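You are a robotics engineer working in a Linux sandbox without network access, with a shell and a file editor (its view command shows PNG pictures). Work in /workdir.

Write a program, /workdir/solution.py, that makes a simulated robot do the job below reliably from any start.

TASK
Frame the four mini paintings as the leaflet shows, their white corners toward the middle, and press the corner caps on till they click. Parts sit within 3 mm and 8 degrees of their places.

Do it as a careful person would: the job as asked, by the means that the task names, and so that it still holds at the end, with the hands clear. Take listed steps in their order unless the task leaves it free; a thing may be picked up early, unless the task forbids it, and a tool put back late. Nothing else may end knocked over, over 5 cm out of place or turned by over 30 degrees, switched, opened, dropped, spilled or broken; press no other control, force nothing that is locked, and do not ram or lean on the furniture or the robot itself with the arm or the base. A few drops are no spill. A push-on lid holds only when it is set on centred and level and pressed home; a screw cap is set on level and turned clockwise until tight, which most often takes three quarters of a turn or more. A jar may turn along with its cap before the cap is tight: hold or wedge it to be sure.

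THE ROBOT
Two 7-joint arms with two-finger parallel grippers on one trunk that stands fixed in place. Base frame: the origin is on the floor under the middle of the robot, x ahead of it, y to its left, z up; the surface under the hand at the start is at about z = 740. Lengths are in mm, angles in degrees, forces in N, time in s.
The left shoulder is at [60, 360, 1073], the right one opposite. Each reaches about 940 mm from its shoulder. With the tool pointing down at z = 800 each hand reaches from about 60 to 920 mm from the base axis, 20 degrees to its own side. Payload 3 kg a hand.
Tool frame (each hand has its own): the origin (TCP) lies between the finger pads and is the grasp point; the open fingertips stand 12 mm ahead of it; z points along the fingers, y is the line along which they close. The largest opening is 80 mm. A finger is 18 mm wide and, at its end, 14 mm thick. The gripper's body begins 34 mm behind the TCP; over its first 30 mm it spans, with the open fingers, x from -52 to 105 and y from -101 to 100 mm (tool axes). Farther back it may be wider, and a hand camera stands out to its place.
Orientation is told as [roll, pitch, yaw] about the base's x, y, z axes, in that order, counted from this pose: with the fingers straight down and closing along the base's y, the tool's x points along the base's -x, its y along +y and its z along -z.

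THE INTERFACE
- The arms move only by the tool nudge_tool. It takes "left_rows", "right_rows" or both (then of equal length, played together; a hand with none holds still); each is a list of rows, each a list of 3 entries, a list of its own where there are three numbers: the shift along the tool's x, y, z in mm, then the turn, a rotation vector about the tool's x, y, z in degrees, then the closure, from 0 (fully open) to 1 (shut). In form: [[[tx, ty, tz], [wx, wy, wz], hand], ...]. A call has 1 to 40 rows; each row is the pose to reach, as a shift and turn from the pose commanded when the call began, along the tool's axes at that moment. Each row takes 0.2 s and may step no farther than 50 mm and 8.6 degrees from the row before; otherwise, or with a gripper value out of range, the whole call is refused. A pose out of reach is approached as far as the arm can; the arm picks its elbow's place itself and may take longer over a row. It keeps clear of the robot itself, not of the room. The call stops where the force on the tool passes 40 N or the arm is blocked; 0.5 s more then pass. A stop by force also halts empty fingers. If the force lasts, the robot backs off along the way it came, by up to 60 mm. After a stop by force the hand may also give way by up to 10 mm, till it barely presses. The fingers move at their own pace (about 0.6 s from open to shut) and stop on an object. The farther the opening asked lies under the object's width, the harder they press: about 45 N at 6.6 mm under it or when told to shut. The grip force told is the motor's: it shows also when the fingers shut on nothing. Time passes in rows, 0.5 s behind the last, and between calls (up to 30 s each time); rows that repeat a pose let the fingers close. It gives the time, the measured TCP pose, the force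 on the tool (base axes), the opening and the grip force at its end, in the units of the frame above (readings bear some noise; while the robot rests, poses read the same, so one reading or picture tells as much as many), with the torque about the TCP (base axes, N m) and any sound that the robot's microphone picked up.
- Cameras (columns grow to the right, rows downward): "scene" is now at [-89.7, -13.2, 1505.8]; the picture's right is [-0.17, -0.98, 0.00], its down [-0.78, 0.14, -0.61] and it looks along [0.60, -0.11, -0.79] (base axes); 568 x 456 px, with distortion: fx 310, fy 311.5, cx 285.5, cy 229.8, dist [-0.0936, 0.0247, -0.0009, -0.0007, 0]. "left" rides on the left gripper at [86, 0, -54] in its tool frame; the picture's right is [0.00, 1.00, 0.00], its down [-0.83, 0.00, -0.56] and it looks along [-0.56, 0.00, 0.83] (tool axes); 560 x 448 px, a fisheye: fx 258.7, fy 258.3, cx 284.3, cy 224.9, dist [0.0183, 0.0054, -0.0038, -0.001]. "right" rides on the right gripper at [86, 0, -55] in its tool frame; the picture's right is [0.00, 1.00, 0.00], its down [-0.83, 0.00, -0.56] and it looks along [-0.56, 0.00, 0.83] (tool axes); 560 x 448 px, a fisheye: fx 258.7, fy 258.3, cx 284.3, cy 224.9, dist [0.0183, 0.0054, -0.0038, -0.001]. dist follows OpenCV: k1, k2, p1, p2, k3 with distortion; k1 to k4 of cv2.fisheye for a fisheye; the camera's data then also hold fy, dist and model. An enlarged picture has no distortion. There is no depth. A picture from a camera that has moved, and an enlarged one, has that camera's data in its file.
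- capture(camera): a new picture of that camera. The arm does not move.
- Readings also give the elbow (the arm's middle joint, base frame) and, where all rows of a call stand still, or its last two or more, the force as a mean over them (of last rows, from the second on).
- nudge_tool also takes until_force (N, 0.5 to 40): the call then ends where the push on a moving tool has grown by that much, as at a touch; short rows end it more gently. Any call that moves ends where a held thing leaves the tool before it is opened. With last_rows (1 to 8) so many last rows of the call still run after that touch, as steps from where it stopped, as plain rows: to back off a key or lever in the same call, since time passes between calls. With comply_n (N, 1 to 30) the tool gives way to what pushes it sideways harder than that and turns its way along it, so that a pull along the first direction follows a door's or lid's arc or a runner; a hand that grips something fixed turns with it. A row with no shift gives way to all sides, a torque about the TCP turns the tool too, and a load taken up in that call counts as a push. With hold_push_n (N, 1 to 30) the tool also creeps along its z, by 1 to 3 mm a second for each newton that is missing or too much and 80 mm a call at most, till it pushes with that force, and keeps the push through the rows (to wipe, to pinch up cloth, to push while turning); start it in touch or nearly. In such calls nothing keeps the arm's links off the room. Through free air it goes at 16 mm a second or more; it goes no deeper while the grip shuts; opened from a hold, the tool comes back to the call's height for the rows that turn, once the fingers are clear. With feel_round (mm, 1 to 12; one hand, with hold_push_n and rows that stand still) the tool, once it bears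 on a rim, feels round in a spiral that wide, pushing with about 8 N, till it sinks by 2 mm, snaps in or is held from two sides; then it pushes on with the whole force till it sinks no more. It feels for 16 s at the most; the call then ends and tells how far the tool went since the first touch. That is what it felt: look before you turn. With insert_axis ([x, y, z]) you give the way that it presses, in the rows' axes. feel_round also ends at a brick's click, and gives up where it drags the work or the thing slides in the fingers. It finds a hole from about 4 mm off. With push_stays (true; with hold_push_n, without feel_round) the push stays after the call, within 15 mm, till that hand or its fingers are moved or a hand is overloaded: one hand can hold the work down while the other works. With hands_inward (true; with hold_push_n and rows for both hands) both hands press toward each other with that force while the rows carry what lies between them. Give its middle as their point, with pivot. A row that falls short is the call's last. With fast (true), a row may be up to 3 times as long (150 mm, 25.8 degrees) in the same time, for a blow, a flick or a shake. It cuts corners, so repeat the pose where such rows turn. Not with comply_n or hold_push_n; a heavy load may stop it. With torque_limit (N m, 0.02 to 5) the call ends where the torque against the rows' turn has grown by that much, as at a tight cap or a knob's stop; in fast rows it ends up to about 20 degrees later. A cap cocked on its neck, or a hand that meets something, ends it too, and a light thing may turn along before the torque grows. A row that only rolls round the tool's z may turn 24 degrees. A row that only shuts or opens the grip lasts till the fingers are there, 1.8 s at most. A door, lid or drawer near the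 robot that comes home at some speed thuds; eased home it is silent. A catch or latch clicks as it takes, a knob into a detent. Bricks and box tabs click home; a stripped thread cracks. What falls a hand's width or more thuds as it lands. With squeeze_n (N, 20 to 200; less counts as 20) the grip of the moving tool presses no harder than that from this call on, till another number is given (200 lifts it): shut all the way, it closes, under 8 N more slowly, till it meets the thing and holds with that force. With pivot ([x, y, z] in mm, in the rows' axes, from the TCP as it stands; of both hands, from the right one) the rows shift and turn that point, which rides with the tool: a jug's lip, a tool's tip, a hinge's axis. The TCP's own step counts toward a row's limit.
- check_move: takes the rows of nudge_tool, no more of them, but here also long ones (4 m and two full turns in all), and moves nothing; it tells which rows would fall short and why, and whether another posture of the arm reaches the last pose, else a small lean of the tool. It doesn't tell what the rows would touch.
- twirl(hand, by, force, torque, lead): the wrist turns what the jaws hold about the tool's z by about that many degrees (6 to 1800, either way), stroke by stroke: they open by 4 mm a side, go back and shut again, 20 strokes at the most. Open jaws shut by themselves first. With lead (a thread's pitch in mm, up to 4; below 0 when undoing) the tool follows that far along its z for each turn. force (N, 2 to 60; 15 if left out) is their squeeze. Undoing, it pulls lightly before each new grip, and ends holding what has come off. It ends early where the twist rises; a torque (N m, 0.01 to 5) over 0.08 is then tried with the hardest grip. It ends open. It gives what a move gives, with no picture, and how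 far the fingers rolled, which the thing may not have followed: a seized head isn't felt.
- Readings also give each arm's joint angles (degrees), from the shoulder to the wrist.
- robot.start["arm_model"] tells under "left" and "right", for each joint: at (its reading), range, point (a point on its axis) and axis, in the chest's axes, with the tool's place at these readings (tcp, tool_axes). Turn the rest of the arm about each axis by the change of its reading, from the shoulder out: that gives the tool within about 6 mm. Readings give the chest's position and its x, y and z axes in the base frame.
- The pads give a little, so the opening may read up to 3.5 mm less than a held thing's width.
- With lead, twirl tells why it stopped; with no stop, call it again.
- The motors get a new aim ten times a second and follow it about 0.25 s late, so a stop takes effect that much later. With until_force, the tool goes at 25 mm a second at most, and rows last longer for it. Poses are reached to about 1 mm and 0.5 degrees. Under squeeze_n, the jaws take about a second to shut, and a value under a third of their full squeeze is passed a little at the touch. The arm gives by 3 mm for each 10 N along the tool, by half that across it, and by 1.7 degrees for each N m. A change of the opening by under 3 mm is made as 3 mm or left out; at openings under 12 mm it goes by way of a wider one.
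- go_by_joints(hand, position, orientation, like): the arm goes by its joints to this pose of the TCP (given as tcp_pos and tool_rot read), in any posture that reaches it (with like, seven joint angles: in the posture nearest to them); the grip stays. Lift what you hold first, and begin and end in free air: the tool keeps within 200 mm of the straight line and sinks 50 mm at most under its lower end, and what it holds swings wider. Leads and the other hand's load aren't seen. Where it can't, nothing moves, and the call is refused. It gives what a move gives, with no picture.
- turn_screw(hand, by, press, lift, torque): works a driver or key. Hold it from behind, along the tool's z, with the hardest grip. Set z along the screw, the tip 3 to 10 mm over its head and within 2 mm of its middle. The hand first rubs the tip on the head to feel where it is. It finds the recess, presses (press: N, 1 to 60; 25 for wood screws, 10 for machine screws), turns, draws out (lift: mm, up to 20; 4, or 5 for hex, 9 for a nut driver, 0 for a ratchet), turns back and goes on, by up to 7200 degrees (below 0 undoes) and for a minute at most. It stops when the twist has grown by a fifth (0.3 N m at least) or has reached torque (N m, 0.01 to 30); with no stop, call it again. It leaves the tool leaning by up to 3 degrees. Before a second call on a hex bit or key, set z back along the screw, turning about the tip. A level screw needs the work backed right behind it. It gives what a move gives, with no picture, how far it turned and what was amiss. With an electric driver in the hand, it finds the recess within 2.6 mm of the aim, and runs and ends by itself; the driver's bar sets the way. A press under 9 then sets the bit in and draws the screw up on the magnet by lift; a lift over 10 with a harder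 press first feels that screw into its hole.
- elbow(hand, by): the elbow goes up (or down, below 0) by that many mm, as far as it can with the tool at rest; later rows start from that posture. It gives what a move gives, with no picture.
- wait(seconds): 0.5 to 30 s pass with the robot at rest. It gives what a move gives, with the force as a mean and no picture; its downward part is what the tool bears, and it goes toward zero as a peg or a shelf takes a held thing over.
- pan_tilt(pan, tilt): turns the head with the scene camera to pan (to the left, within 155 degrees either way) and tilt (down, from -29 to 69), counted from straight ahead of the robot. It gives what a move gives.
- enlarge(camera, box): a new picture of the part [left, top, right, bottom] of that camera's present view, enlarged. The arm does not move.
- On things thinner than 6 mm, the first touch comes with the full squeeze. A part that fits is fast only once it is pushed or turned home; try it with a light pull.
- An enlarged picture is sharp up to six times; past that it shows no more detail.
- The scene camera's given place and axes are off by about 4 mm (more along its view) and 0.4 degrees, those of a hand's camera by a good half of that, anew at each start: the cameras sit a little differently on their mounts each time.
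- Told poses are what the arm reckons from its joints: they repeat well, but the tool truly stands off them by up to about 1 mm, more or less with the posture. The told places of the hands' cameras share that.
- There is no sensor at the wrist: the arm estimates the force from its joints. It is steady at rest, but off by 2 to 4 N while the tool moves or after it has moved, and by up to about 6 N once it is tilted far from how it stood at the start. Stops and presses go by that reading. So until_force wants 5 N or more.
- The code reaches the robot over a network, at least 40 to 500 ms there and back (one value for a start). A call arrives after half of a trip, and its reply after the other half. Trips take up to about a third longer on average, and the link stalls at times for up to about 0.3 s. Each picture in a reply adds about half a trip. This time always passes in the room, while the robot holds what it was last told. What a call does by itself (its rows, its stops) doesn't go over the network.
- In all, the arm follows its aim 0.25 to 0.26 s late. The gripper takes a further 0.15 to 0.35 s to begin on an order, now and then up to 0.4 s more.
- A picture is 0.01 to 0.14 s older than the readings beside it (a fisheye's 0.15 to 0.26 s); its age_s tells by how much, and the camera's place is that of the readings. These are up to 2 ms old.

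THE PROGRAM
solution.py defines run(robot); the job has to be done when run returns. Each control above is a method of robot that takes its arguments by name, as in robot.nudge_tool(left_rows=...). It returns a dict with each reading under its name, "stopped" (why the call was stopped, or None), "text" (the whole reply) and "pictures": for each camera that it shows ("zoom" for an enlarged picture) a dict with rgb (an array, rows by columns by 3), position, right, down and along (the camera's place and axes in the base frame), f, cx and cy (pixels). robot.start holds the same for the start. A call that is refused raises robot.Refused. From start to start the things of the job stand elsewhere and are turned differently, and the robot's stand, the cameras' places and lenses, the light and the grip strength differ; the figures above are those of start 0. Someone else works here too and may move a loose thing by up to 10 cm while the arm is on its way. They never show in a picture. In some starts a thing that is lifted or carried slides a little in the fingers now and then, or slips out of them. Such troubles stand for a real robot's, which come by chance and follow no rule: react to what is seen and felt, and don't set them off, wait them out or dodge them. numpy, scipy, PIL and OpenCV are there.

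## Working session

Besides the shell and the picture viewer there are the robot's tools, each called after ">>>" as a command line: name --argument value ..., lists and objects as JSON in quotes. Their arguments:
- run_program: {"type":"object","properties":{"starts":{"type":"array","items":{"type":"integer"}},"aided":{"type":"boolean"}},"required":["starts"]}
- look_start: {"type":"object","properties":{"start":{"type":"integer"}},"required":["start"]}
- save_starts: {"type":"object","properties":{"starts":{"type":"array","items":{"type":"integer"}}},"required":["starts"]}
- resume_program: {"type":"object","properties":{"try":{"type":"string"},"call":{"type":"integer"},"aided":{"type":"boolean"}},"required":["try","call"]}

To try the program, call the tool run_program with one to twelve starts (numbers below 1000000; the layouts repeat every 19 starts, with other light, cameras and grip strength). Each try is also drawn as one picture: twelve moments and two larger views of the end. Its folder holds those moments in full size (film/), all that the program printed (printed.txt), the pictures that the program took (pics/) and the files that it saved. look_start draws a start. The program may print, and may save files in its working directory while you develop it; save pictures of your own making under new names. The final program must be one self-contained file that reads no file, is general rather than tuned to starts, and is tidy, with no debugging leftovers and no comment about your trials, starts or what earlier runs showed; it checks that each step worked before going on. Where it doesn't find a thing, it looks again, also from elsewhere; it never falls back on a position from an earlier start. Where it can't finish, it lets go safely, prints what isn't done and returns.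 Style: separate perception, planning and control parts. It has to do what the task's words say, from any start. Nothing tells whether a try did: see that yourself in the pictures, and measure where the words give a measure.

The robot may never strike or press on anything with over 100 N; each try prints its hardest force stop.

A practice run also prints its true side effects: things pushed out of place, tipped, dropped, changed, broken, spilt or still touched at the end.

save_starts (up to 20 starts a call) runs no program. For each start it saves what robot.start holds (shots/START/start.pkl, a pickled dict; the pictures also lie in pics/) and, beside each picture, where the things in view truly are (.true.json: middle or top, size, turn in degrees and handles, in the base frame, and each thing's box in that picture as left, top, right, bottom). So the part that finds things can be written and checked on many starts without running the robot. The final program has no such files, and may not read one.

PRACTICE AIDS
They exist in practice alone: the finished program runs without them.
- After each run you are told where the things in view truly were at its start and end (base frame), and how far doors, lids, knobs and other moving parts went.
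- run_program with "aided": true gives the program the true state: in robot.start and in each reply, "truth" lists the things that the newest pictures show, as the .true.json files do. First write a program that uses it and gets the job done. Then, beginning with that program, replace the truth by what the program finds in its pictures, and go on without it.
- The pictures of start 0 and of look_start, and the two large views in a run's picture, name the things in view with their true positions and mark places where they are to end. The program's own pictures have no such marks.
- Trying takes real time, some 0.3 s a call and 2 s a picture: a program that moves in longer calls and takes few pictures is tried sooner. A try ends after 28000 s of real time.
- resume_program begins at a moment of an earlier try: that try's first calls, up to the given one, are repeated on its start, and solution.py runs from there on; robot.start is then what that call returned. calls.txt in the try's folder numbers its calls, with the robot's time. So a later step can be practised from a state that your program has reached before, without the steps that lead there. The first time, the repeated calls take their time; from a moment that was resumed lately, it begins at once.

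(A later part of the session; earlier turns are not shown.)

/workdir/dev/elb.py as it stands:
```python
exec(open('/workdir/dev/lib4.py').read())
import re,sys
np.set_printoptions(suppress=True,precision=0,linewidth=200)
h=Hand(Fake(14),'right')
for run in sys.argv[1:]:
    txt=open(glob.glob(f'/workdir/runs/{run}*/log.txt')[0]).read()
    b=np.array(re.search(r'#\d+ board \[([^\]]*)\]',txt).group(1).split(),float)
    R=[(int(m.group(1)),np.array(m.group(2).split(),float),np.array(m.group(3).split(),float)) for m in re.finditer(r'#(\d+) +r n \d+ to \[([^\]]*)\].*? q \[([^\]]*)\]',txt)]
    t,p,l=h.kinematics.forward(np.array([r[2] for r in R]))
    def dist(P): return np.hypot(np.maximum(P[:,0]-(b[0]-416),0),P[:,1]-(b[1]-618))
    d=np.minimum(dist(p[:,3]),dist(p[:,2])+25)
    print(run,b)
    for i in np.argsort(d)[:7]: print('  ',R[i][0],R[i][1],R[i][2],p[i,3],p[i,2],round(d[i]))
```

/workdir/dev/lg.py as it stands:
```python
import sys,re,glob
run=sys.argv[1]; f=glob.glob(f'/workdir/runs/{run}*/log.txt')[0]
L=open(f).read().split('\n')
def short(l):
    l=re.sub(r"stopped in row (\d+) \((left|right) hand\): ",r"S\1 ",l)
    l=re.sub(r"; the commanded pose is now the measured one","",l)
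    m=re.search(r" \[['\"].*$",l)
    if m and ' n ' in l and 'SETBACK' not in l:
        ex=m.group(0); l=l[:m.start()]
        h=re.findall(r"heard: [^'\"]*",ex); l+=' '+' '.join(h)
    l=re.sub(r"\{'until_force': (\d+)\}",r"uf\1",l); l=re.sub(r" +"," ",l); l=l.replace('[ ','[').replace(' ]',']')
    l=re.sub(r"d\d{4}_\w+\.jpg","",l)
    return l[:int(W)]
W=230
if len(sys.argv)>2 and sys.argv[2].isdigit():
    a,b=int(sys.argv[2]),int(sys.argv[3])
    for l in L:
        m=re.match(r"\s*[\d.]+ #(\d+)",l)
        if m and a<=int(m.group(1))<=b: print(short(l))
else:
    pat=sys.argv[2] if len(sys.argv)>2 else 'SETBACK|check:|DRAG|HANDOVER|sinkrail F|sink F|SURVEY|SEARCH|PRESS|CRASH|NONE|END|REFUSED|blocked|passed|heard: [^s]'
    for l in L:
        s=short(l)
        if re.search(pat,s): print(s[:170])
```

View /workdir/v/a.png

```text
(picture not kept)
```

```bash
cd /workdir && cat src/d_picture.py src/e_kit.py; cat dev/lib4.py
```

```text
# ======================================================================================
# Perception: pictures, and fitting outlines to their edges
# ======================================================================================

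def told_frame(shot):
    """The pose that the robot tells for the camera of a picture."""
    told = np.column_stack([shot['right'], shot['down'], shot['along']])
    return pose(Rotation.from_matrix(told).as_matrix(), shot['position'])


class Picture:
    """A picture with the pose of its camera. blinds are boxes of the robot that stand in its view."""

    FAINT = 0.022
    DIRECTIONS = 8

    def __init__(self, shot, frame=None, blinds=Boxes(), grey=(100.0, 100.0, 100.0)):
        self.frame = told_frame(shot) if frame is None else frame
        self.rgb = shot['rgb'].astype(np.float32)
        self.size = np.array(self.rgb.shape[1::-1])
        self.focal = np.array([shot['f'], shot.get('fy', shot['f'])])
        self.centre = np.array([shot['cx'], shot['cy']])
        self.model, self.dist = shot.get('model'), shot.get('dist')
        self.blinds, self.grey = blinds, np.array(grey)
        self._blurred = {}

    @property
    def eye(self):
        return self.frame[:3, 3]

    def correct(self, change):
        self.frame, self.blinds = change @ self.frame, self.blinds.moved(change)

    def project(self, points):
        """The pixel of each point, and whether it lies in the picture."""
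        local = (np.asarray(points) - self.eye) @ self.frame[:3, :3]
        x, y, z = local[..., 0], local[..., 1], local[..., 2]
        if self.model == 'fisheye':
            radius = np.hypot(x, y) + 1e-9
            angle = np.arctan2(radius, z)
            scale = angle * np.polyval([*self.dist[::-1], 1.0], angle * angle) / radius
            u, v, ahead = x * scale, y * scale, angle < 1.05
        else:
            ahead = z > 0.3 * np.hypot(x, y)
            z = np.maximum(z, 1.0)
            u, v = x / z, y / z
            if self.model:
                k1, k2, p1, p2, k3 = self.dist
                r2 = np.minimum(u * u + v * v, 4.0)
                scale = 1 + r2 * (k1 + r2 * (k2 + r2 * k3))
                u, v = (u * scale + 2 * p1 * u * v + p2 * (r2 + 2 * u * u),
                        v * scale + p1 * (r2 + 2 * v * v) + 2 * p2 * u * v)
        pixels = np.stack([u, v], axis=-1) * self.focal + self.centre
        return pixels, ahead & np.all((pixels > 3) & (pixels < self.size - 4), axis=-1)

    def shows(self, points, *occluders):
        seen = self.project(points)[1]
        for boxes in (self.blinds, *occluders):
            seen &= ~boxes.hide(self.eye, points)
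        return seen

    def sample(self, pixels, blur=0.6):
        """The colours at an array of pixels."""
        if blur not in self._blurred:
            self._blurred[blur] = cv2.GaussianBlur(self.rgb, (0, 0), blur)
        flat = np.asarray(pixels, np.float32).reshape(-1, 2)
        padded = np.resize(flat, (len(flat) // 1024 + 1, 1024, 2))
        colours = cv2.remap(self._blurred[blur], padded, None, cv2.INTER_LINEAR, borderMode=cv2.BORDER_REPLICATE)
        return colours.reshape(-1, 3)[:len(flat)].reshape(*np.shape(pixels)[:-1], 3)

    def colours(self, points, blur=0.6):
        """The colours at points in the room, balanced so that the work board is (1, 1, 1)."""
        return self.sample(self.project(points)[0], blur) / self.grey

    @classmethod
    def edge_strength(cls, slope, slant, colour):
        """From 0 to 1, how clear an edge is, given the change of colour per pixel across and along it."""
        contrast = np.maximum(slope - 1.2 * slant, 0) / (np.linalg.norm(colour, axis=-1) + 30)
        return contrast ** 2 / (contrast ** 2 + cls.FAINT ** 2)

    @cached_property
    def edge_maps(self):
        """For each direction and pixel, how clearly an edge runs that way nearby."""
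        smooth = cv2.GaussianBlur(self.rgb, (0, 0), 0.7)
        down, right = np.gradient(smooth, axis=(0, 1))
        maps = []
        for angle in np.arange(self.DIRECTIONS) * np.pi / self.DIRECTIONS:
            c, s = np.float32(np.cos(angle)), np.float32(np.sin(angle))
            slope, slant = np.linalg.norm(c * down - s * right, axis=2), np.linalg.norm(c * right + s * down, axis=2)
            strength = cv2.GaussianBlur(self.edge_strength(slope, slant, smooth), (0, 0), 0.8)
            maps.append(cv2.dilate(strength, np.ones((3, 3))))
        return np.array(maps)

    @cached_property
    def spot_map(self):
        """For each pixel, how clearly a small dark spot lies nearby."""
        light = np.log(cv2.GaussianBlur(self.rgb.mean(2), (0, 0), 0.7) + 4)
        lines = [np.ones((1, 15)), np.ones((15, 1)), np.eye(11), np.eye(11)[::-1]]
        depth = np.min([cv2.morphologyEx(light, cv2.MORPH_BLACKHAT, line.astype(np.uint8)) for line in lines], axis=0)
        return cv2.dilate(np.clip(depth / 0.4 - 0.2, 0, 1), np.ones((5, 5)))

    def cells(self, pixels):
        return tuple(np.moveaxis(np.clip(np.rint(pixels).astype(int), 0, self.size - 1), -1, 0)[::-1])

    def dark_spots(self, points):
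        return self.spot_map[self.cells(self.project(points)[0])]

    def edges(self, points, tangents):
        """How clearly an edge runs near each point along its tangent."""
        pixels = self.project(points)[0]
        along = self.project(points + tangents)[0] - pixels
        way = np.rint(np.arctan2(along[..., 1], along[..., 0]) / np.pi * self.DIRECTIONS).astype(int)
        return self.edge_maps[(way % self.DIRECTIONS, *self.cells(pixels))]


class Shape:
    """What shows of a thing: sharp edges, turned surfaces, and the solids that hide them."""

    def __init__(self, solids=Boxes()):
        self.solids = solids
        self.points, self.tangents = np.empty((2, 0, 3))
        self.normals = np.empty((0, 2, 3))
        self.weights = np.empty(0)
        self.turned, self.holes = np.empty((0, 6)), np.empty((0, 4))

    def add(self, points, tangents, first, second, weight):
        points, tangents, first, second = np.broadcast_arrays(points, tangents, first, second)
        self.points = np.vstack([self.points, points])
        self.tangents = np.vstack([self.tangents, tangents])
        self.normals = np.vstack([self.normals, np.stack([first, second], axis=1)])
        self.weights = np.append(self.weights, np.full(len(points), weight))

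    def line(self, start, end, first, second=None, step=3.0, weight=1.0):
        """An edge between the faces with the normals first and second."""
        start, end = np.array(start, float), np.array(end, float)
        count = max(2, round(np.linalg.norm(end - start) / step))
        points = start + ((np.arange(count) + 0.5) / count)[:, None] * (end - start)
        self.add(points, unit(end - start), first, first if second is None else second, weight)

    def box(self, span, step=3.0, weight=1.0, skip=()):
        """The edges of a box, but for those of the faces (axis, side) in skip."""
        span = np.reshape(span, (3, 2))
        for along in range(3):
            a, b = (along + 1) % 3, (along + 2) % 3
            for i, j in itertools.product((0, 1), repeat=2):
                if (a, i) not in skip and (b, j) not in skip:
                    ends = np.zeros((2, 3))
                    ends[:, along], ends[:, a], ends[:, b] = span[along], span[a, i], span[b, j]
                    self.line(*ends, np.eye(3)[a] * (2 * i - 1), np.eye(3)[b] * (2 * j - 1), step, weight)

    def circle(self, centre, radius, facing, rim=False, count=10, weight=1.0):
        """A hole's mouth, or the rim of a cylinder, on a face whose normal is facing * z."""
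        angles = np.linspace(0, 2 * np.pi, count, endpoint=False)
        out = np.column_stack([np.cos(angles), np.sin(angles), np.zeros(count)])
        self.add(centre + radius * out, np.cross(EZ, out), facing * EZ, out if rim else facing * EZ, weight)

    def hole(self, centre, radius, facing):
        self.circle(centre, radius, facing)
        self.holes = np.vstack([self.holes, (*centre, facing)])

    def lathe(self, x, y, radii, heights, slopes=0.0):
        """A surface turned about an upright axis; slopes are the angles of its normals above the level."""
        rows = np.column_stack(np.broadcast_arrays(x, y, radii, heights, np.cos(np.radians(slopes)),
                                                   np.sin(np.radians(slopes))))
        self.turned = np.vstack([self.turned, rows])

    def outline(self, eye):
        """The points, tangents and weights of the edges that face an eye (in the shape's own frame)."""
        facing = np.einsum('nkj,nj->nk', self.normals, unit(eye - self.points)).max(1) > 0.08
        found = [(self.points[facing], self.tangents[facing], self.weights[facing])]
        x, y, radius, z, outward, upward = self.turned.T
        cosine = (radius - upward * (eye[2] - z) / outward) / (np.hypot(eye[0] - x, eye[1] - y) + 1e-6)
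        for side in (-1, 1):
            angle = np.arctan2(eye[1] - y, eye[0] - x) + side * np.arccos(np.clip(cosine, -1, 1))
            points = np.column_stack([x + radius * np.cos(angle), y + radius * np.sin(angle), z])
            normals = np.column_stack([outward * np.cos(angle), outward * np.sin(angle), upward])
            real = np.abs(cosine) < 1
            found.append((points[real], unit(np.cross(normals, eye - points))[real], np.ones(real.sum())))
        points, tangents, weights = map(np.concatenate, zip(*found))
        clear = ~self.solids.grown(-0.6).hide(eye, points)
        return points[clear], tangents[clear], weights[clear]


class Match:
    """The visible edge points of a placed shape, each with the picture's edge found within reach (mm) of it."""

    def __init__(self, shape, frame, picture, occluders, reach):
        local, tangents, weights = shape.outline(apply(inverse(frame), picture.eye))
        seen = picture.shows(apply(frame, local), occluders)
        self.picture, self.local, self.weights = picture, local[seen], weights[seen]
        points, tangents = apply(frame, self.local), tangents[seen] @ frame[:3, :3].T
        pixels = picture.project(points)[0]
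        along = picture.project(points + tangents)[0] - pixels
        self.across = unit(along)[:, ::-1] * (1, -1)
        sideways = picture.project(points + unit(np.cross(tangents, points - picture.eye)))[0] - pixels
        self.scale = np.abs(np.sum(sideways * self.across, axis=1)) + 1e-6
        self.pixels = self.found = pixels
        self.strength = np.zeros(len(points))
        if len(points):
            self._search(unit(along), max(2.0, reach * np.median(self.scale)))

    def _search(self, along, reach):
        step = 1 if reach < 14 else 2 if reach < 28 else 4
        offsets = np.arange(-(reach // step) - 2, reach // step + 3) * step
        line = self.pixels[:, None] + offsets[:, None] * self.across[:, None]
        length = max(1.5 * step, min(4.0, 0.5 * np.median(self.scale)))
        before, middle, after = (self.picture.sample(line + k * length * along[:, None], 0.6 * step)
                                 for k in (-1, 0, 1))
        mean = (before + middle + after) / 3
        slope = np.linalg.norm(mean[:, 2:] - mean[:, :-2], axis=2) / 2
        slant = np.linalg.norm(after - before, axis=2)[:, 1:-1] / (2 * length / step)
        left, peak, right = slope[:, :-2], slope[:, 1:-1], slope[:, 2:]
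        strength = Picture.edge_strength(slope, slant, mean[:, 1:-1])[:, 1:-1] * ((peak >= left) & (peak > right))
        pick = np.arange(len(line)), np.argmax(strength * np.exp(-1.2 * (offsets[2:-2] / reach) ** 2), axis=1)
        fine = (left - right)[pick] / np.minimum(2 * (left - 2 * peak + right)[pick], -1e-6)
        self.found = self.pixels + (offsets[2:-2][pick[1]] + step * np.clip(fine, -0.5, 0.5))[:, None] * self.across
        self.strength = strength[pick]

    def misses(self, frame):
        """How far (mm) each point lies off its edge when the shape is at frame."""
        pixels = self.picture.project(apply(frame, self.local))[0]
        return np.sum((pixels - self.found) * self.across, axis=1) / self.scale

    def agreement(self, frame):
        """For each point, from 0 to 1, how well an edge bears it out."""
        return self.strength * np.exp(-0.5 * (self.misses(frame) / (0.3 + 0.6 / self.scale)) ** 2)


def fit_terms(terms, spread, reaches):
    """Least squares for parameters that are zero give or take spread.

    Each term is (shape, picture, occluders, place), where place(parameters) is the shape's pose.
    """
    spread = np.asarray(spread, float)
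    values = np.zeros(len(spread))
    probes = np.diag(np.full(len(spread), 0.02))
    for reach in reaches:
        matches = [Match(shape, place(values), picture, occluders, reach) for shape, picture, occluders, place in terms]

        def misses(at):
            return np.concatenate([match.misses(term[3](at)) for match, term in zip(matches, terms)])

        noise = np.concatenate([0.15 + 0.5 / match.scale for match in matches])
        trust = np.concatenate([match.strength * match.weights for match in matches]) / noise ** 2
        origin, base = values, misses(values)
        slopes = np.column_stack([(misses(values + probe) - base) / 0.02 for probe in probes])
        for softness in (1.0, 0.6, 0.4, 0.3):
            residual = base + slopes @ (values - origin)
            weight = 0.25 * trust / (1 + (residual / np.maximum(softness * reach, noise)) ** 2) ** 2
            normal = slopes.T @ (slopes * weight[:, None]) + np.diag(spread ** -2)
            values = values - np.linalg.solve(normal, slopes.T @ (weight * residual) + values / spread ** 2)
    return values


def nudged(frame, values, basis=np.eye(3)):
    """The pose shifted and turned about its own origin by six values along the axes of basis."""
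    return pose(rot(basis @ values[3:6]) @ frame[:3, :3], frame[:3, 3] + basis @ values[:3])


def fit(shape, frame, pictures, spread, reaches, occluders=Boxes(), basis=np.eye(3)):
    """The pose near frame at which the shape's edges lie on those in the pictures."""
    terms = [(shape, picture, occluders, lambda values: nudged(frame, values, basis)) for picture in pictures]
    return nudged(frame, fit_terms(terms, spread, reaches), basis)


def support(shape, frame, pictures, occluders=Boxes()):
    """The share of the shape's visible edges that the pictures bear out, and how much of them is visible."""
    matches = [Match(shape, frame, picture, occluders, 1.0) for picture in pictures]
    amount = sum(match.weights.sum() for match in matches)
    return sum(match.weights @ match.agreement(frame) for match in matches) / (amount + 3), amount


# ======================================================================================
# The kit and its leaflet. The board's frame lies on top of the work board, under the
# middle of the back panel, with x toward the panel's hanger.
# ======================================================================================

BOARD_THICKNESS = 18.0
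BOARD_SPAN = np.array([[-175.0, 145.0], [-360.0, 360.0]])
PANEL_TOP, PEG_TOP, POST_TOP = 9.0, 21.0, 41.0
LAP_LENGTH = 18.5
LEAFLET_LEAN = 20.5
QUARTERS = ((1, 1), (1, -1), (-1, 1), (-1, -1))
PINS = [(s * x, t * y, top) for s, t in QUARTERS for x, y, top in ((84, 104, POST_TOP), (34, 30, PEG_TOP), (34, 58, PEG_TOP))]
ACROSS = turn(EZ, -90)


def board_shape():
    """The work board with the back panel in its jig."""
    shape = Shape()
    for s in (-1, 1):
        shape.line((s * 93.9, -70 if s < 0 else 20, PANEL_TOP), (s * 93.9, 70, PANEL_TOP), EZ, step=6)
        shape.line((BOARD_SPAN[0, (s + 1) // 2], -355, 0), (BOARD_SPAN[0, (s + 1) // 2], 355, 0), EZ, step=12)
        shape.line((-170, s * 360, 0), (140, s * 360, 0), EZ, step=12)
    for s, t in QUARTERS:
        shape.line((s * 93.9, t * 75, PANEL_TOP), (s * 93.9, t * 110, PANEL_TOP), EZ, step=5)
        shape.line((s * 90, t * 114, PANEL_TOP), (0, t * 114, PANEL_TOP), EZ, step=6)
        shape.line((s * 101.7, t * 76, 7.4), (s * 101.7, t * 120, 7.4), EZ, step=5)
        shape.line((s * 94, t * 121.7, 7.4), (0, t * 121.7, 7.4), EZ, step=6)
    for x, y, top in PINS:
        shape.lathe(x, y, 3.0, np.arange(PANEL_TOP + 1.5, top - 1.5, 2.5))
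        shape.circle((x, y, top - 1.2), 3.0, 1, rim=True)
    return shape


def post_tip_shape():
    """What shows of a corner post above the rails, from the middle of its top."""
    shape = Shape()
    shape.lathe(0, 0, 3.0, np.linspace(-6.5, -2, 8))
    shape.circle((0, 0, -1.2), 3.0, 1, rim=True, count=20)
    shape.circle((0, 0, 0), 1.8, 1, count=14)
    return shape


def board_boxes(sunk=0.0):
    """The work board and the back panel in its jig, with their tops lower by sunk, and the pins."""
    return Boxes.spanning((*BOARD_SPAN.ravel(), -BOARD_THICKNESS, -sunk), (-102, 102, -122, 122, -5, PANEL_TOP - sunk),
                          (94, 118, -15, 15, -5, PANEL_TOP - sunk),
                          *[(x - 3, x + 3, y - 3, y + 3, PANEL_TOP, top) for x, y, top in PINS])


def spacer_shape():
    span = (-26, 26, -16, 16, -10, 10)
    shape = Shape(Boxes.spanning(span))
    shape.box(span, step=2.5)
    for s, t in QUARTERS:
        shape.hole((s * 14, 0, t * 10), 3.5, t)
    return shape


def painting_shape():
    span = (-35, 35, -25, 25, -8, 8)
    shape = Shape(Boxes.spanning(span))
    shape.box(span, step=2.5)
    return shape


def rail_shape(length, laps):
    """A rail whose half laps are at its top (laps = 1) or its bottom (laps = -1)."""
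    end, shoulder = length / 2, length / 2 - LAP_LENGTH
    whole, short = (-end, end, -9, 9, *sorted((0, 12 * laps))), (-shoulder, shoulder, -9, 9, *sorted((0, -12 * laps)))
    shape = Shape(Boxes.spanning(whole, short, (-shoulder, shoulder, -9, 9, -2, 2)))
    shape.box(whole, step=4, weight=0.6, skip=[(2, int(laps < 0))])
    shape.box(short, step=4, weight=0.6, skip=[(2, int(laps > 0))])
    for s, t in QUARTERS:
        shape.line((s * shoulder, t * 9, 0), (s * end, t * 9, 0), -laps * EZ, t * EY)
        shape.line((s * end, t * 9, 0), (s * end, 0, 0), -laps * EZ, s * EX)
        shape.hole((s * (end - 9), 0, 6 * (laps + t)), 3.8, t)
    return shape


def cap_shape():
    shape = Shape()
    shape.circle((0, 0, -6.75), 7.5, -1, rim=True, count=28)
    shape.circle((0, 0, 4.35), 7.5, 1, rim=True, count=28)
    shape.hole((0, 0, -6.75), 3.3, -1)
    shape.lathe(0, 0, 7.5, np.linspace(-5.8, 3.4, 7))
    radii = np.linspace(0.8, 6.8, 9)
    shape.lathe(0, 0, radii, np.sqrt(12.9 ** 2 - radii ** 2) - 6.15, np.degrees(np.arccos(radii / 12.9)))
    return shape


@dataclass(eq=False)
class Kind:
    """A kind of part. Its frame lies in its middle, with x along it and z up in the finished frame."""

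    name: str
    tint: str
    size: tuple
    shape: Shape
    places: list
    lead: float
    symmetries: tuple = (np.eye(4), turn(EZ, 180))
    white_corner: tuple = None

    def __post_init__(self):
        self.half = np.array(self.size) / 2
        self.box = Boxes(np.eye(4), self.half)
        self.solids = self.shape.solids if len(self.shape.solids) else self.box
        self.slender = self.size[0] > 100


def painting(colour, quarter):
    place = shift(34 * quarter[0], 44 * quarter[1], PANEL_TOP + 16) @ ACROSS
    return Kind(f'{colour} painting', colour, (70, 50, 16), painting_shape(), [place], 12.0, (np.eye(4),),
                (29 * quarter[1], -19 * quarter[0], 8))


BOARD, POST_TIP = board_shape(), post_tip_shape()
SPACER = Kind('spacer', 'pale wood', (52, 32, 20), spacer_shape(),
              [shift(34 * s, 44 * t, PANEL_TOP + 10) @ ACROSS for s, t in QUARTERS], PEG_TOP - PANEL_TOP)
PAINTINGS = [painting(*entry) for entry in zip(('teal', 'pink', 'gold', 'blue'), QUARTERS)]
LONG_RAIL = Kind('long rail', 'dark wood', (226, 18, 24), rail_shape(226, -1),
                 [shift(84 * s, 0, PANEL_TOP + 12) @ ACROSS for s in (1, -1)], POST_TOP - PANEL_TOP)
SHORT_RAIL = Kind('short rail', 'dark wood', (186, 18, 24), rail_shape(186, 1),
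                  [shift(0, 104 * s, PANEL_TOP + 12) for s in (1, -1)], POST_TOP - PANEL_TOP - 12)
CAP = Kind('cap', 'gold', (15, 15, 13.5), cap_shape(),
           [shift(84 * s, 104 * t, PANEL_TOP + 24 + 6.75) for s, t in QUARTERS], POST_TOP - PANEL_TOP - 24,
           tuple(turn(EZ, angle) for angle in range(0, 360, 15)))
STEPS = ([SPACER], PAINTINGS, [LONG_RAIL], [SHORT_RAIL], [CAP])
KINDS = [kind for step in STEPS for kind in step]


@dataclass(eq=False)
class Part:
    """A part that has been seen. place is set once it sits in the picture frame."""

    kind: Kind
    frame: np.ndarray
    score: float = 0.0
    place: np.ndarray = None
    held: bool = False
    detours: int = 0
    setbacks: int = 0

    @property
    def solids(self):
        return self.kind.solids.moved(self.frame)


def solids_of(parts):
    return sum((part.solids for part in parts), Boxes())


def leaflet_shape():
    """The lower and side edges of the leaflet's face, from the middle of the lower one."""
    shape, lean = Shape(), rot(EY * LEAFLET_LEAN)
    shape.line(-205 * EY, 205 * EY, -lean[:, 0], step=8)
    for s in (-1, 1):
        shape.line(s * 210 * EY, s * 210 * EY + 120 * lean[:, 2], -lean[:, 0], step=8)
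    return shape


def leaflet_boxes():
    """The leaflet's tent, from the middle of its lower front edge."""
    face = Boxes.spanning((0, 30, -212, 212, 0, 285)).moved(turn(EY, LEAFLET_LEAN))
    return face + Boxes.spanning((96, 195, -212, 212, 0, 265), (40, 96, -212, 212, 0, 110))


def pads_shape():
    """The edges of the wide open fingers' dark pads, in the tool's frame."""
    shape = Shape()
    for s in (-1, 1):
        shape.line((8.75, s * 49.2, -4.8), (8.75, s * 49.2, 7), EX, step=0.7)
        shape.line((7.75, s * 48.2, -5.8), (-7.75, s * 48.2, -5.8), -EZ, step=0.7)
        shape.line((8.75, s * 41, 9.27), (8.75, s * 47.5, 9.27), EX, step=0.35)
        shape.line((-8.75, s * 41, -5.8), (-8.75, s * 47.5, -5.8), -EZ, step=0.35)
    return shape
exec(open('/workdir/dev/lib3.py').read())
import glob
BY={k.name:k for k in KINDS}
def pic_of(d):
    p=Picture.__new__(Picture); p.__dict__.update(d); p.rgb=d['rgb'].astype(np.float32); p.size=np.array(p.rgb.shape[1::-1]); p.blinds=Boxes(*d['blinds']); p._blurred={}; return p
def ld(run,n,name): return pickle.load(open(glob.glob(f'/workdir/runs/{run}*/p{n:04d}_{name}.pkl')[0],'rb'))
def ortho(pic,frame,xs,ys,z,res=0.05):
    X,Y=np.meshgrid(np.arange(xs[0],xs[1],res),np.arange(ys[1],ys[0],-res))
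    P=apply(frame,np.stack([X,Y,np.full_like(X,z)],-1)); uv=pic.project(P)[0].astype(np.float32)
    im=cv2.remap(pic.rgb,uv,None,cv2.INTER_CUBIC); im=(255*(np.clip(im,0,255)[...,::-1]/255.)**0.7).astype(np.uint8).copy()
    for x in range(int(xs[0])+1,int(xs[1])):
        u=int((x-xs[0])/res); cv2.line(im,(u,0),(u,14 if x%5==0 else 6),(0,0,255))
        if x%5==0: cv2.putText(im,str(x),(u-10,28),0,0.4,(0,0,255))
    for y in range(int(ys[0])+1,int(ys[1])):
        v=int((ys[1]-y)/res); cv2.line(im,(0,v),(14 if y%5==0 else 6,v),(0,0,255))
        if y%5==0: cv2.putText(im,str(y),(16,v+4),0,0.4,(0,0,255))
    return im
def job_of(st,n=0):
    job=Job.__new__(Job); job.hands=[Hand(Fake(n),k) for k in ('left','right')]; sc=job.scene=Scene(st['board']); job.planner=Planner(sc,job.hands)
    sc.leaflet=Boxes(*st['leaflet']); sc.surveyed_board=st.get('datum',st['board'])
    for name,fr,score,place,held,det,sb in st['parts']:
        k=BY[name]; sc.parts.append(Part(k,fr,score,None if place is None else [p for p in k.places if np.allclose(p,place)][0],held,det,sb))
    for h,d in zip(job.hands,st['hands']):
        h.reach.failed=d.pop('failed'); l=d.pop('load'); h.__dict__.update(d)
        if l: h.load=Load(sc.parts[l[0]],*l[1:])
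    return job
```

```bash
cd /workdir && python3 dev/lg.py 014_start52 205 212 | cut -c1-260; for s in 46 53; do echo == $s; python3 dev/lg.py 014_start$s | cut -c1-200; done; python3 dev/elb.py 014_start51 014_start52 014_start53 014_start46
```

```text
 331.8 #205 examine 0.86 [100.8 190.1 8.] y90 t1 moved [0. -0.5 0.]  | true pink mini painting d[0.7 -0.2 -1.5] y90.0 t0
 331.8 #205 first l c1.2 p9 r0 w70/80 g[0. -1.6 9.] fit [34. -44. 25.] y-90 t0
 333.9 #206 l n 2 to [552.2 309.8 797.5] err [0.3 0.1 0.] 0.3 F [0.0, 0.0, -0.6] gap 80.0 q [2 24 3 131 0 35 6] 
 336.8 #207 l n 10 to [552.2 309.8 773.5] err [0.7 0.2 0.] 0.3 F [0.8, 1.5, -0.2] gap 80.0 q [3 28 3 130 -1 32 6] uf8 
 339.2 #208 l n 1 to [552.5 309.9 773.5] err [0.3 0. 0.] 0.1 F [0.4, 1.0, 0.1] gap 69.5 q [3 28 3 130 -1 32 6] {'squeeze_n': 30} 
 341.1 #209 l n 5 to [552.6 309.9 803.5] err [0.2 -0.1 0.1] 0.2 F [0.5, -0.4, -1.2] gap 69.5 q [2 23 3 131 0 35 6] 
 341.1 #209 next l c1.0 p9 r0 w70/70 g[0. -2.3 9.] fit [34. -44. 25.] y-90 t0
 344.9 #211 l n 27 to [481.9 75.6 816.4] err [59.9 139.4 21.9] 106.8 F [-0.7, 1.7, -1.0] gap 44.9 q [2 18 14 135 -16 30 -44] S11 the held thing left the tool 
 344.9 #211 SETBACK S11 the held thing left the tool ['deliver', 'fit_in', 'travel', 'follow_route', 'go']
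 346.0 #212 l n 1 to [541.8 215. 838.3] err [0. -0.1 0.] 0.1 F [-0.5, 1.6, -1.3] gap 9.8 q [2 18 14 135 -16 30 -44] 
 346.0 #212 FETCH teal painting [-99. -378.1 2.1] y-167 t24
 346.0 #212 first r c2.8 p23 r6 w70/80 g[0. -0. 6.] fit [34. 44. 25.] y-90 t0
== 46
 0.0 #0 SURVEY (300,)
 204.1 #153 SEARCH NEAR
 206.6 #157 SETBACK the part is not where it was ['assemble', 'advance', 'fetch', 'inspect']
 294.9 #226 SURVEY (250,)
 360.8 #258 SEARCH NEAR
 363.2 #262 SETBACK the part is not where it was ['assemble', 'advance', 'fetch', 'inspect']
 364.4 #263 SURVEY (340,)
 441.6 #302 SEARCH NEAR
 444.0 #306 SETBACK the part is not where it was ['assemble', 'advance', 'fetch', 'inspect']
 445.2 #307 SURVEY (280,)
 515.8 #341 SEARCH NEAR
 518.3 #345 SETBACK the part is not where it was ['assemble', 'advance', 'fetch', 'inspect']
 519.6 #346 SURVEY (230,)
 606.2 #390 SETBACK the jaws did not get the part ['assemble', 'advance', 'fetch', 'take']
 618.7 #398 SEARCH NEAR
 622.2 #402 SETBACK the part is not where it was ['assemble', 'advance', 'fetch', 'inspect']
 640.1 #415 SEARCH NEAR
 644.5 #419 SETBACK the part is not where it was ['assemble', 'advance', 'fetch', 'inspect']
 659.4 #428 SEARCH NEAR
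 663.1 #432 SETBACK the part is not where it was ['assemble', 'advance', 'fetch', 'inspect']
 804.5 #550 DRAG
 833.1 #565 HANDOVER
1079.4 #734 END cpu 263
== 53
 0.0 #0 SURVEY (300,)
 637.3 #416 SEARCH NEAR
 637.3 #417 SETBACK the part is not where it was ['assemble', 'advance', 'fetch', 'inspect']
 753.1 #495 END cpu 106
014_start51 [550. 120. 758.]
   2 [ 600. -395. 1078.] [ 10.  -1. -14. 119.   0.  62.  -4.] [ 137. -367. 1390.] [  55. -361. 1389.] 131
   82 [ 600. -390. 1078.] [ -2.  -1.  -1. 119.   0.  62. -33.] [ 137. -364. 1390.] [  55. -360. 1389.] 134
   494 [ 600. -388. 1079.] [ -7.  -1.   4. 119.   0.  62.  -3.] [ 137. -364. 1390.] [  55. -359. 1389.] 134
   331 [ 600. -389. 1079.] [ -5.  -2.   2. 119.   0.  62. -33.] [ 131. -363. 1392.] [  49. -359. 1389.] 134
   35 [ 450. -265.  969.] [ 17.   0.  -6. 132.   6.  77.   8.] [ 141. -344. 1389.] [  60. -360. 1389.] 154
   306 [ 593. -272.  827.] [  -7.   26.   16.  122.   -7.   43. -162.] [ 271. -363. 1322.] [ 198. -377. 1357.] 162
   329 [ 604. -150. 1090.] [ -1.  15.  10. 101.  39.  85. -32.] [ 221. -348. 1357.] [ 142. -361. 1378.] 162
014_start52 [450. 119. 756.]
   126 [ 300. -146.  844.] [ 38.  -4.   4. 164.  -2.  31.  -7.] [ 104. -319. 1394.] [  43. -374. 1388.] 150
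   32 [ 483. -269.  969.] [ 32.  -4. -21. 137.   2.  61.  10.] [ 122. -356. 1394.] [  41. -372. 1388.] 152
   216 [ 351. -261.  834.] [ 19.  -5.   0. 168.  72.  23.  26.] [ 112. -342. 1395.] [  34. -369. 1388.] 155
   382 [ 444. -253. 1008.] [ 28.  -3. -12. 129.  -2.  84.  -3.] [ 125. -345. 1393.] [  45. -368. 1388.] 156
   35 [ 432. -269.  970.] [ 32.  -2. -21. 135.   5.  77.   9.] [ 132. -350. 1391.] [  51. -366. 1389.] 159
   463 [ 600. -390. 1076.] [ 31.  -2. -34. 119.  -1.  62. -93.] [ 133. -370. 1391.] [  51. -366. 1389.] 159
   635 [ 367. -250.  899.] [ 16.  -2.   4. 148.   0.  65.   0.] [ 127. -335. 1392.] [  49. -363. 1389.] 161
014_start53 [500. 119. 757.]
   195 [ 600. -391. 1078.] [ 22.  -1. -25. 119.  -1.  63.  27.] [ 137. -366. 1390.] [  55. -362. 1389.] 143
   495 [ 600. -390. 1078.] [ 10.  -1. -13. 119.   0.  63. -93.] [ 137. -365. 1390.] [  55. -361. 1389.] 143
   2 [ 600. -390. 1078.] [  3.  -1.  -6. 119.   0.  62.  -3.] [ 137. -365. 1390.] [  55. -360. 1389.] 144
   22 [367. -50. 972.] [ 26.  -3.  18. 135.   2.  63.   3.] [ 104. -310. 1393.] [  45. -367. 1388.] 156
   35 [ 413. -252.  976.] [ 12.  -5.   6. 137.  -1.  78.  -2.] [ 111. -340. 1395.] [  33. -366. 1388.] 158
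   62 [ 342. -106.  845.] [ 26.   1.  16. 160.  -1.  19. -23.] [ 126. -302. 1387.] [  65. -358. 1389.] 166
   32 [ 538. -260.  975.] [  9.   5.   2. 125.   3.  65.   9.] [ 168. -340. 1381.] [  87. -356. 1388.] 168
014_start46 [449.  68. 758.]
   577 [ 386.   60. 1090.] [ 38. -14.   8. 147. -49.   4. -35.] [  55. -349. 1399.] [  -0. -407. 1380.] 167
   579 [ 600. -439. 1077.] [ 22.  -1. -30. 118.   0.  62. -38.] [ 137. -374. 1390.] [  55. -362. 1389.] 204
   456 [ 600. -440. 1077.] [  6.  -1. -14. 118.   0.  62. -98.] [ 136. -372. 1390.] [  55. -361. 1389.] 205
   265 [ 600. -440. 1077.] [ -6.   0.  -3. 118.   0.  62. -39.] [ 142. -373. 1389.] [  60. -360. 1389.] 207
   348 [ 600. -440. 1077.] [-13.   0.   4. 118.   0.  62. -39.] [ 142. -373. 1389.] [  60. -360. 1389.] 207
   309 [ 600. -440. 1077.] [-13.   0.   4. 118.   0.  62. -38.] [ 142. -373. 1389.] [  60. -360. 1389.] 207
   707 [ 600. -440. 1077.] [ 16.   0. -24. 118.   0.  62.  -8.] [ 142. -371. 1389.] [  60. -360. 1389.] 208
```

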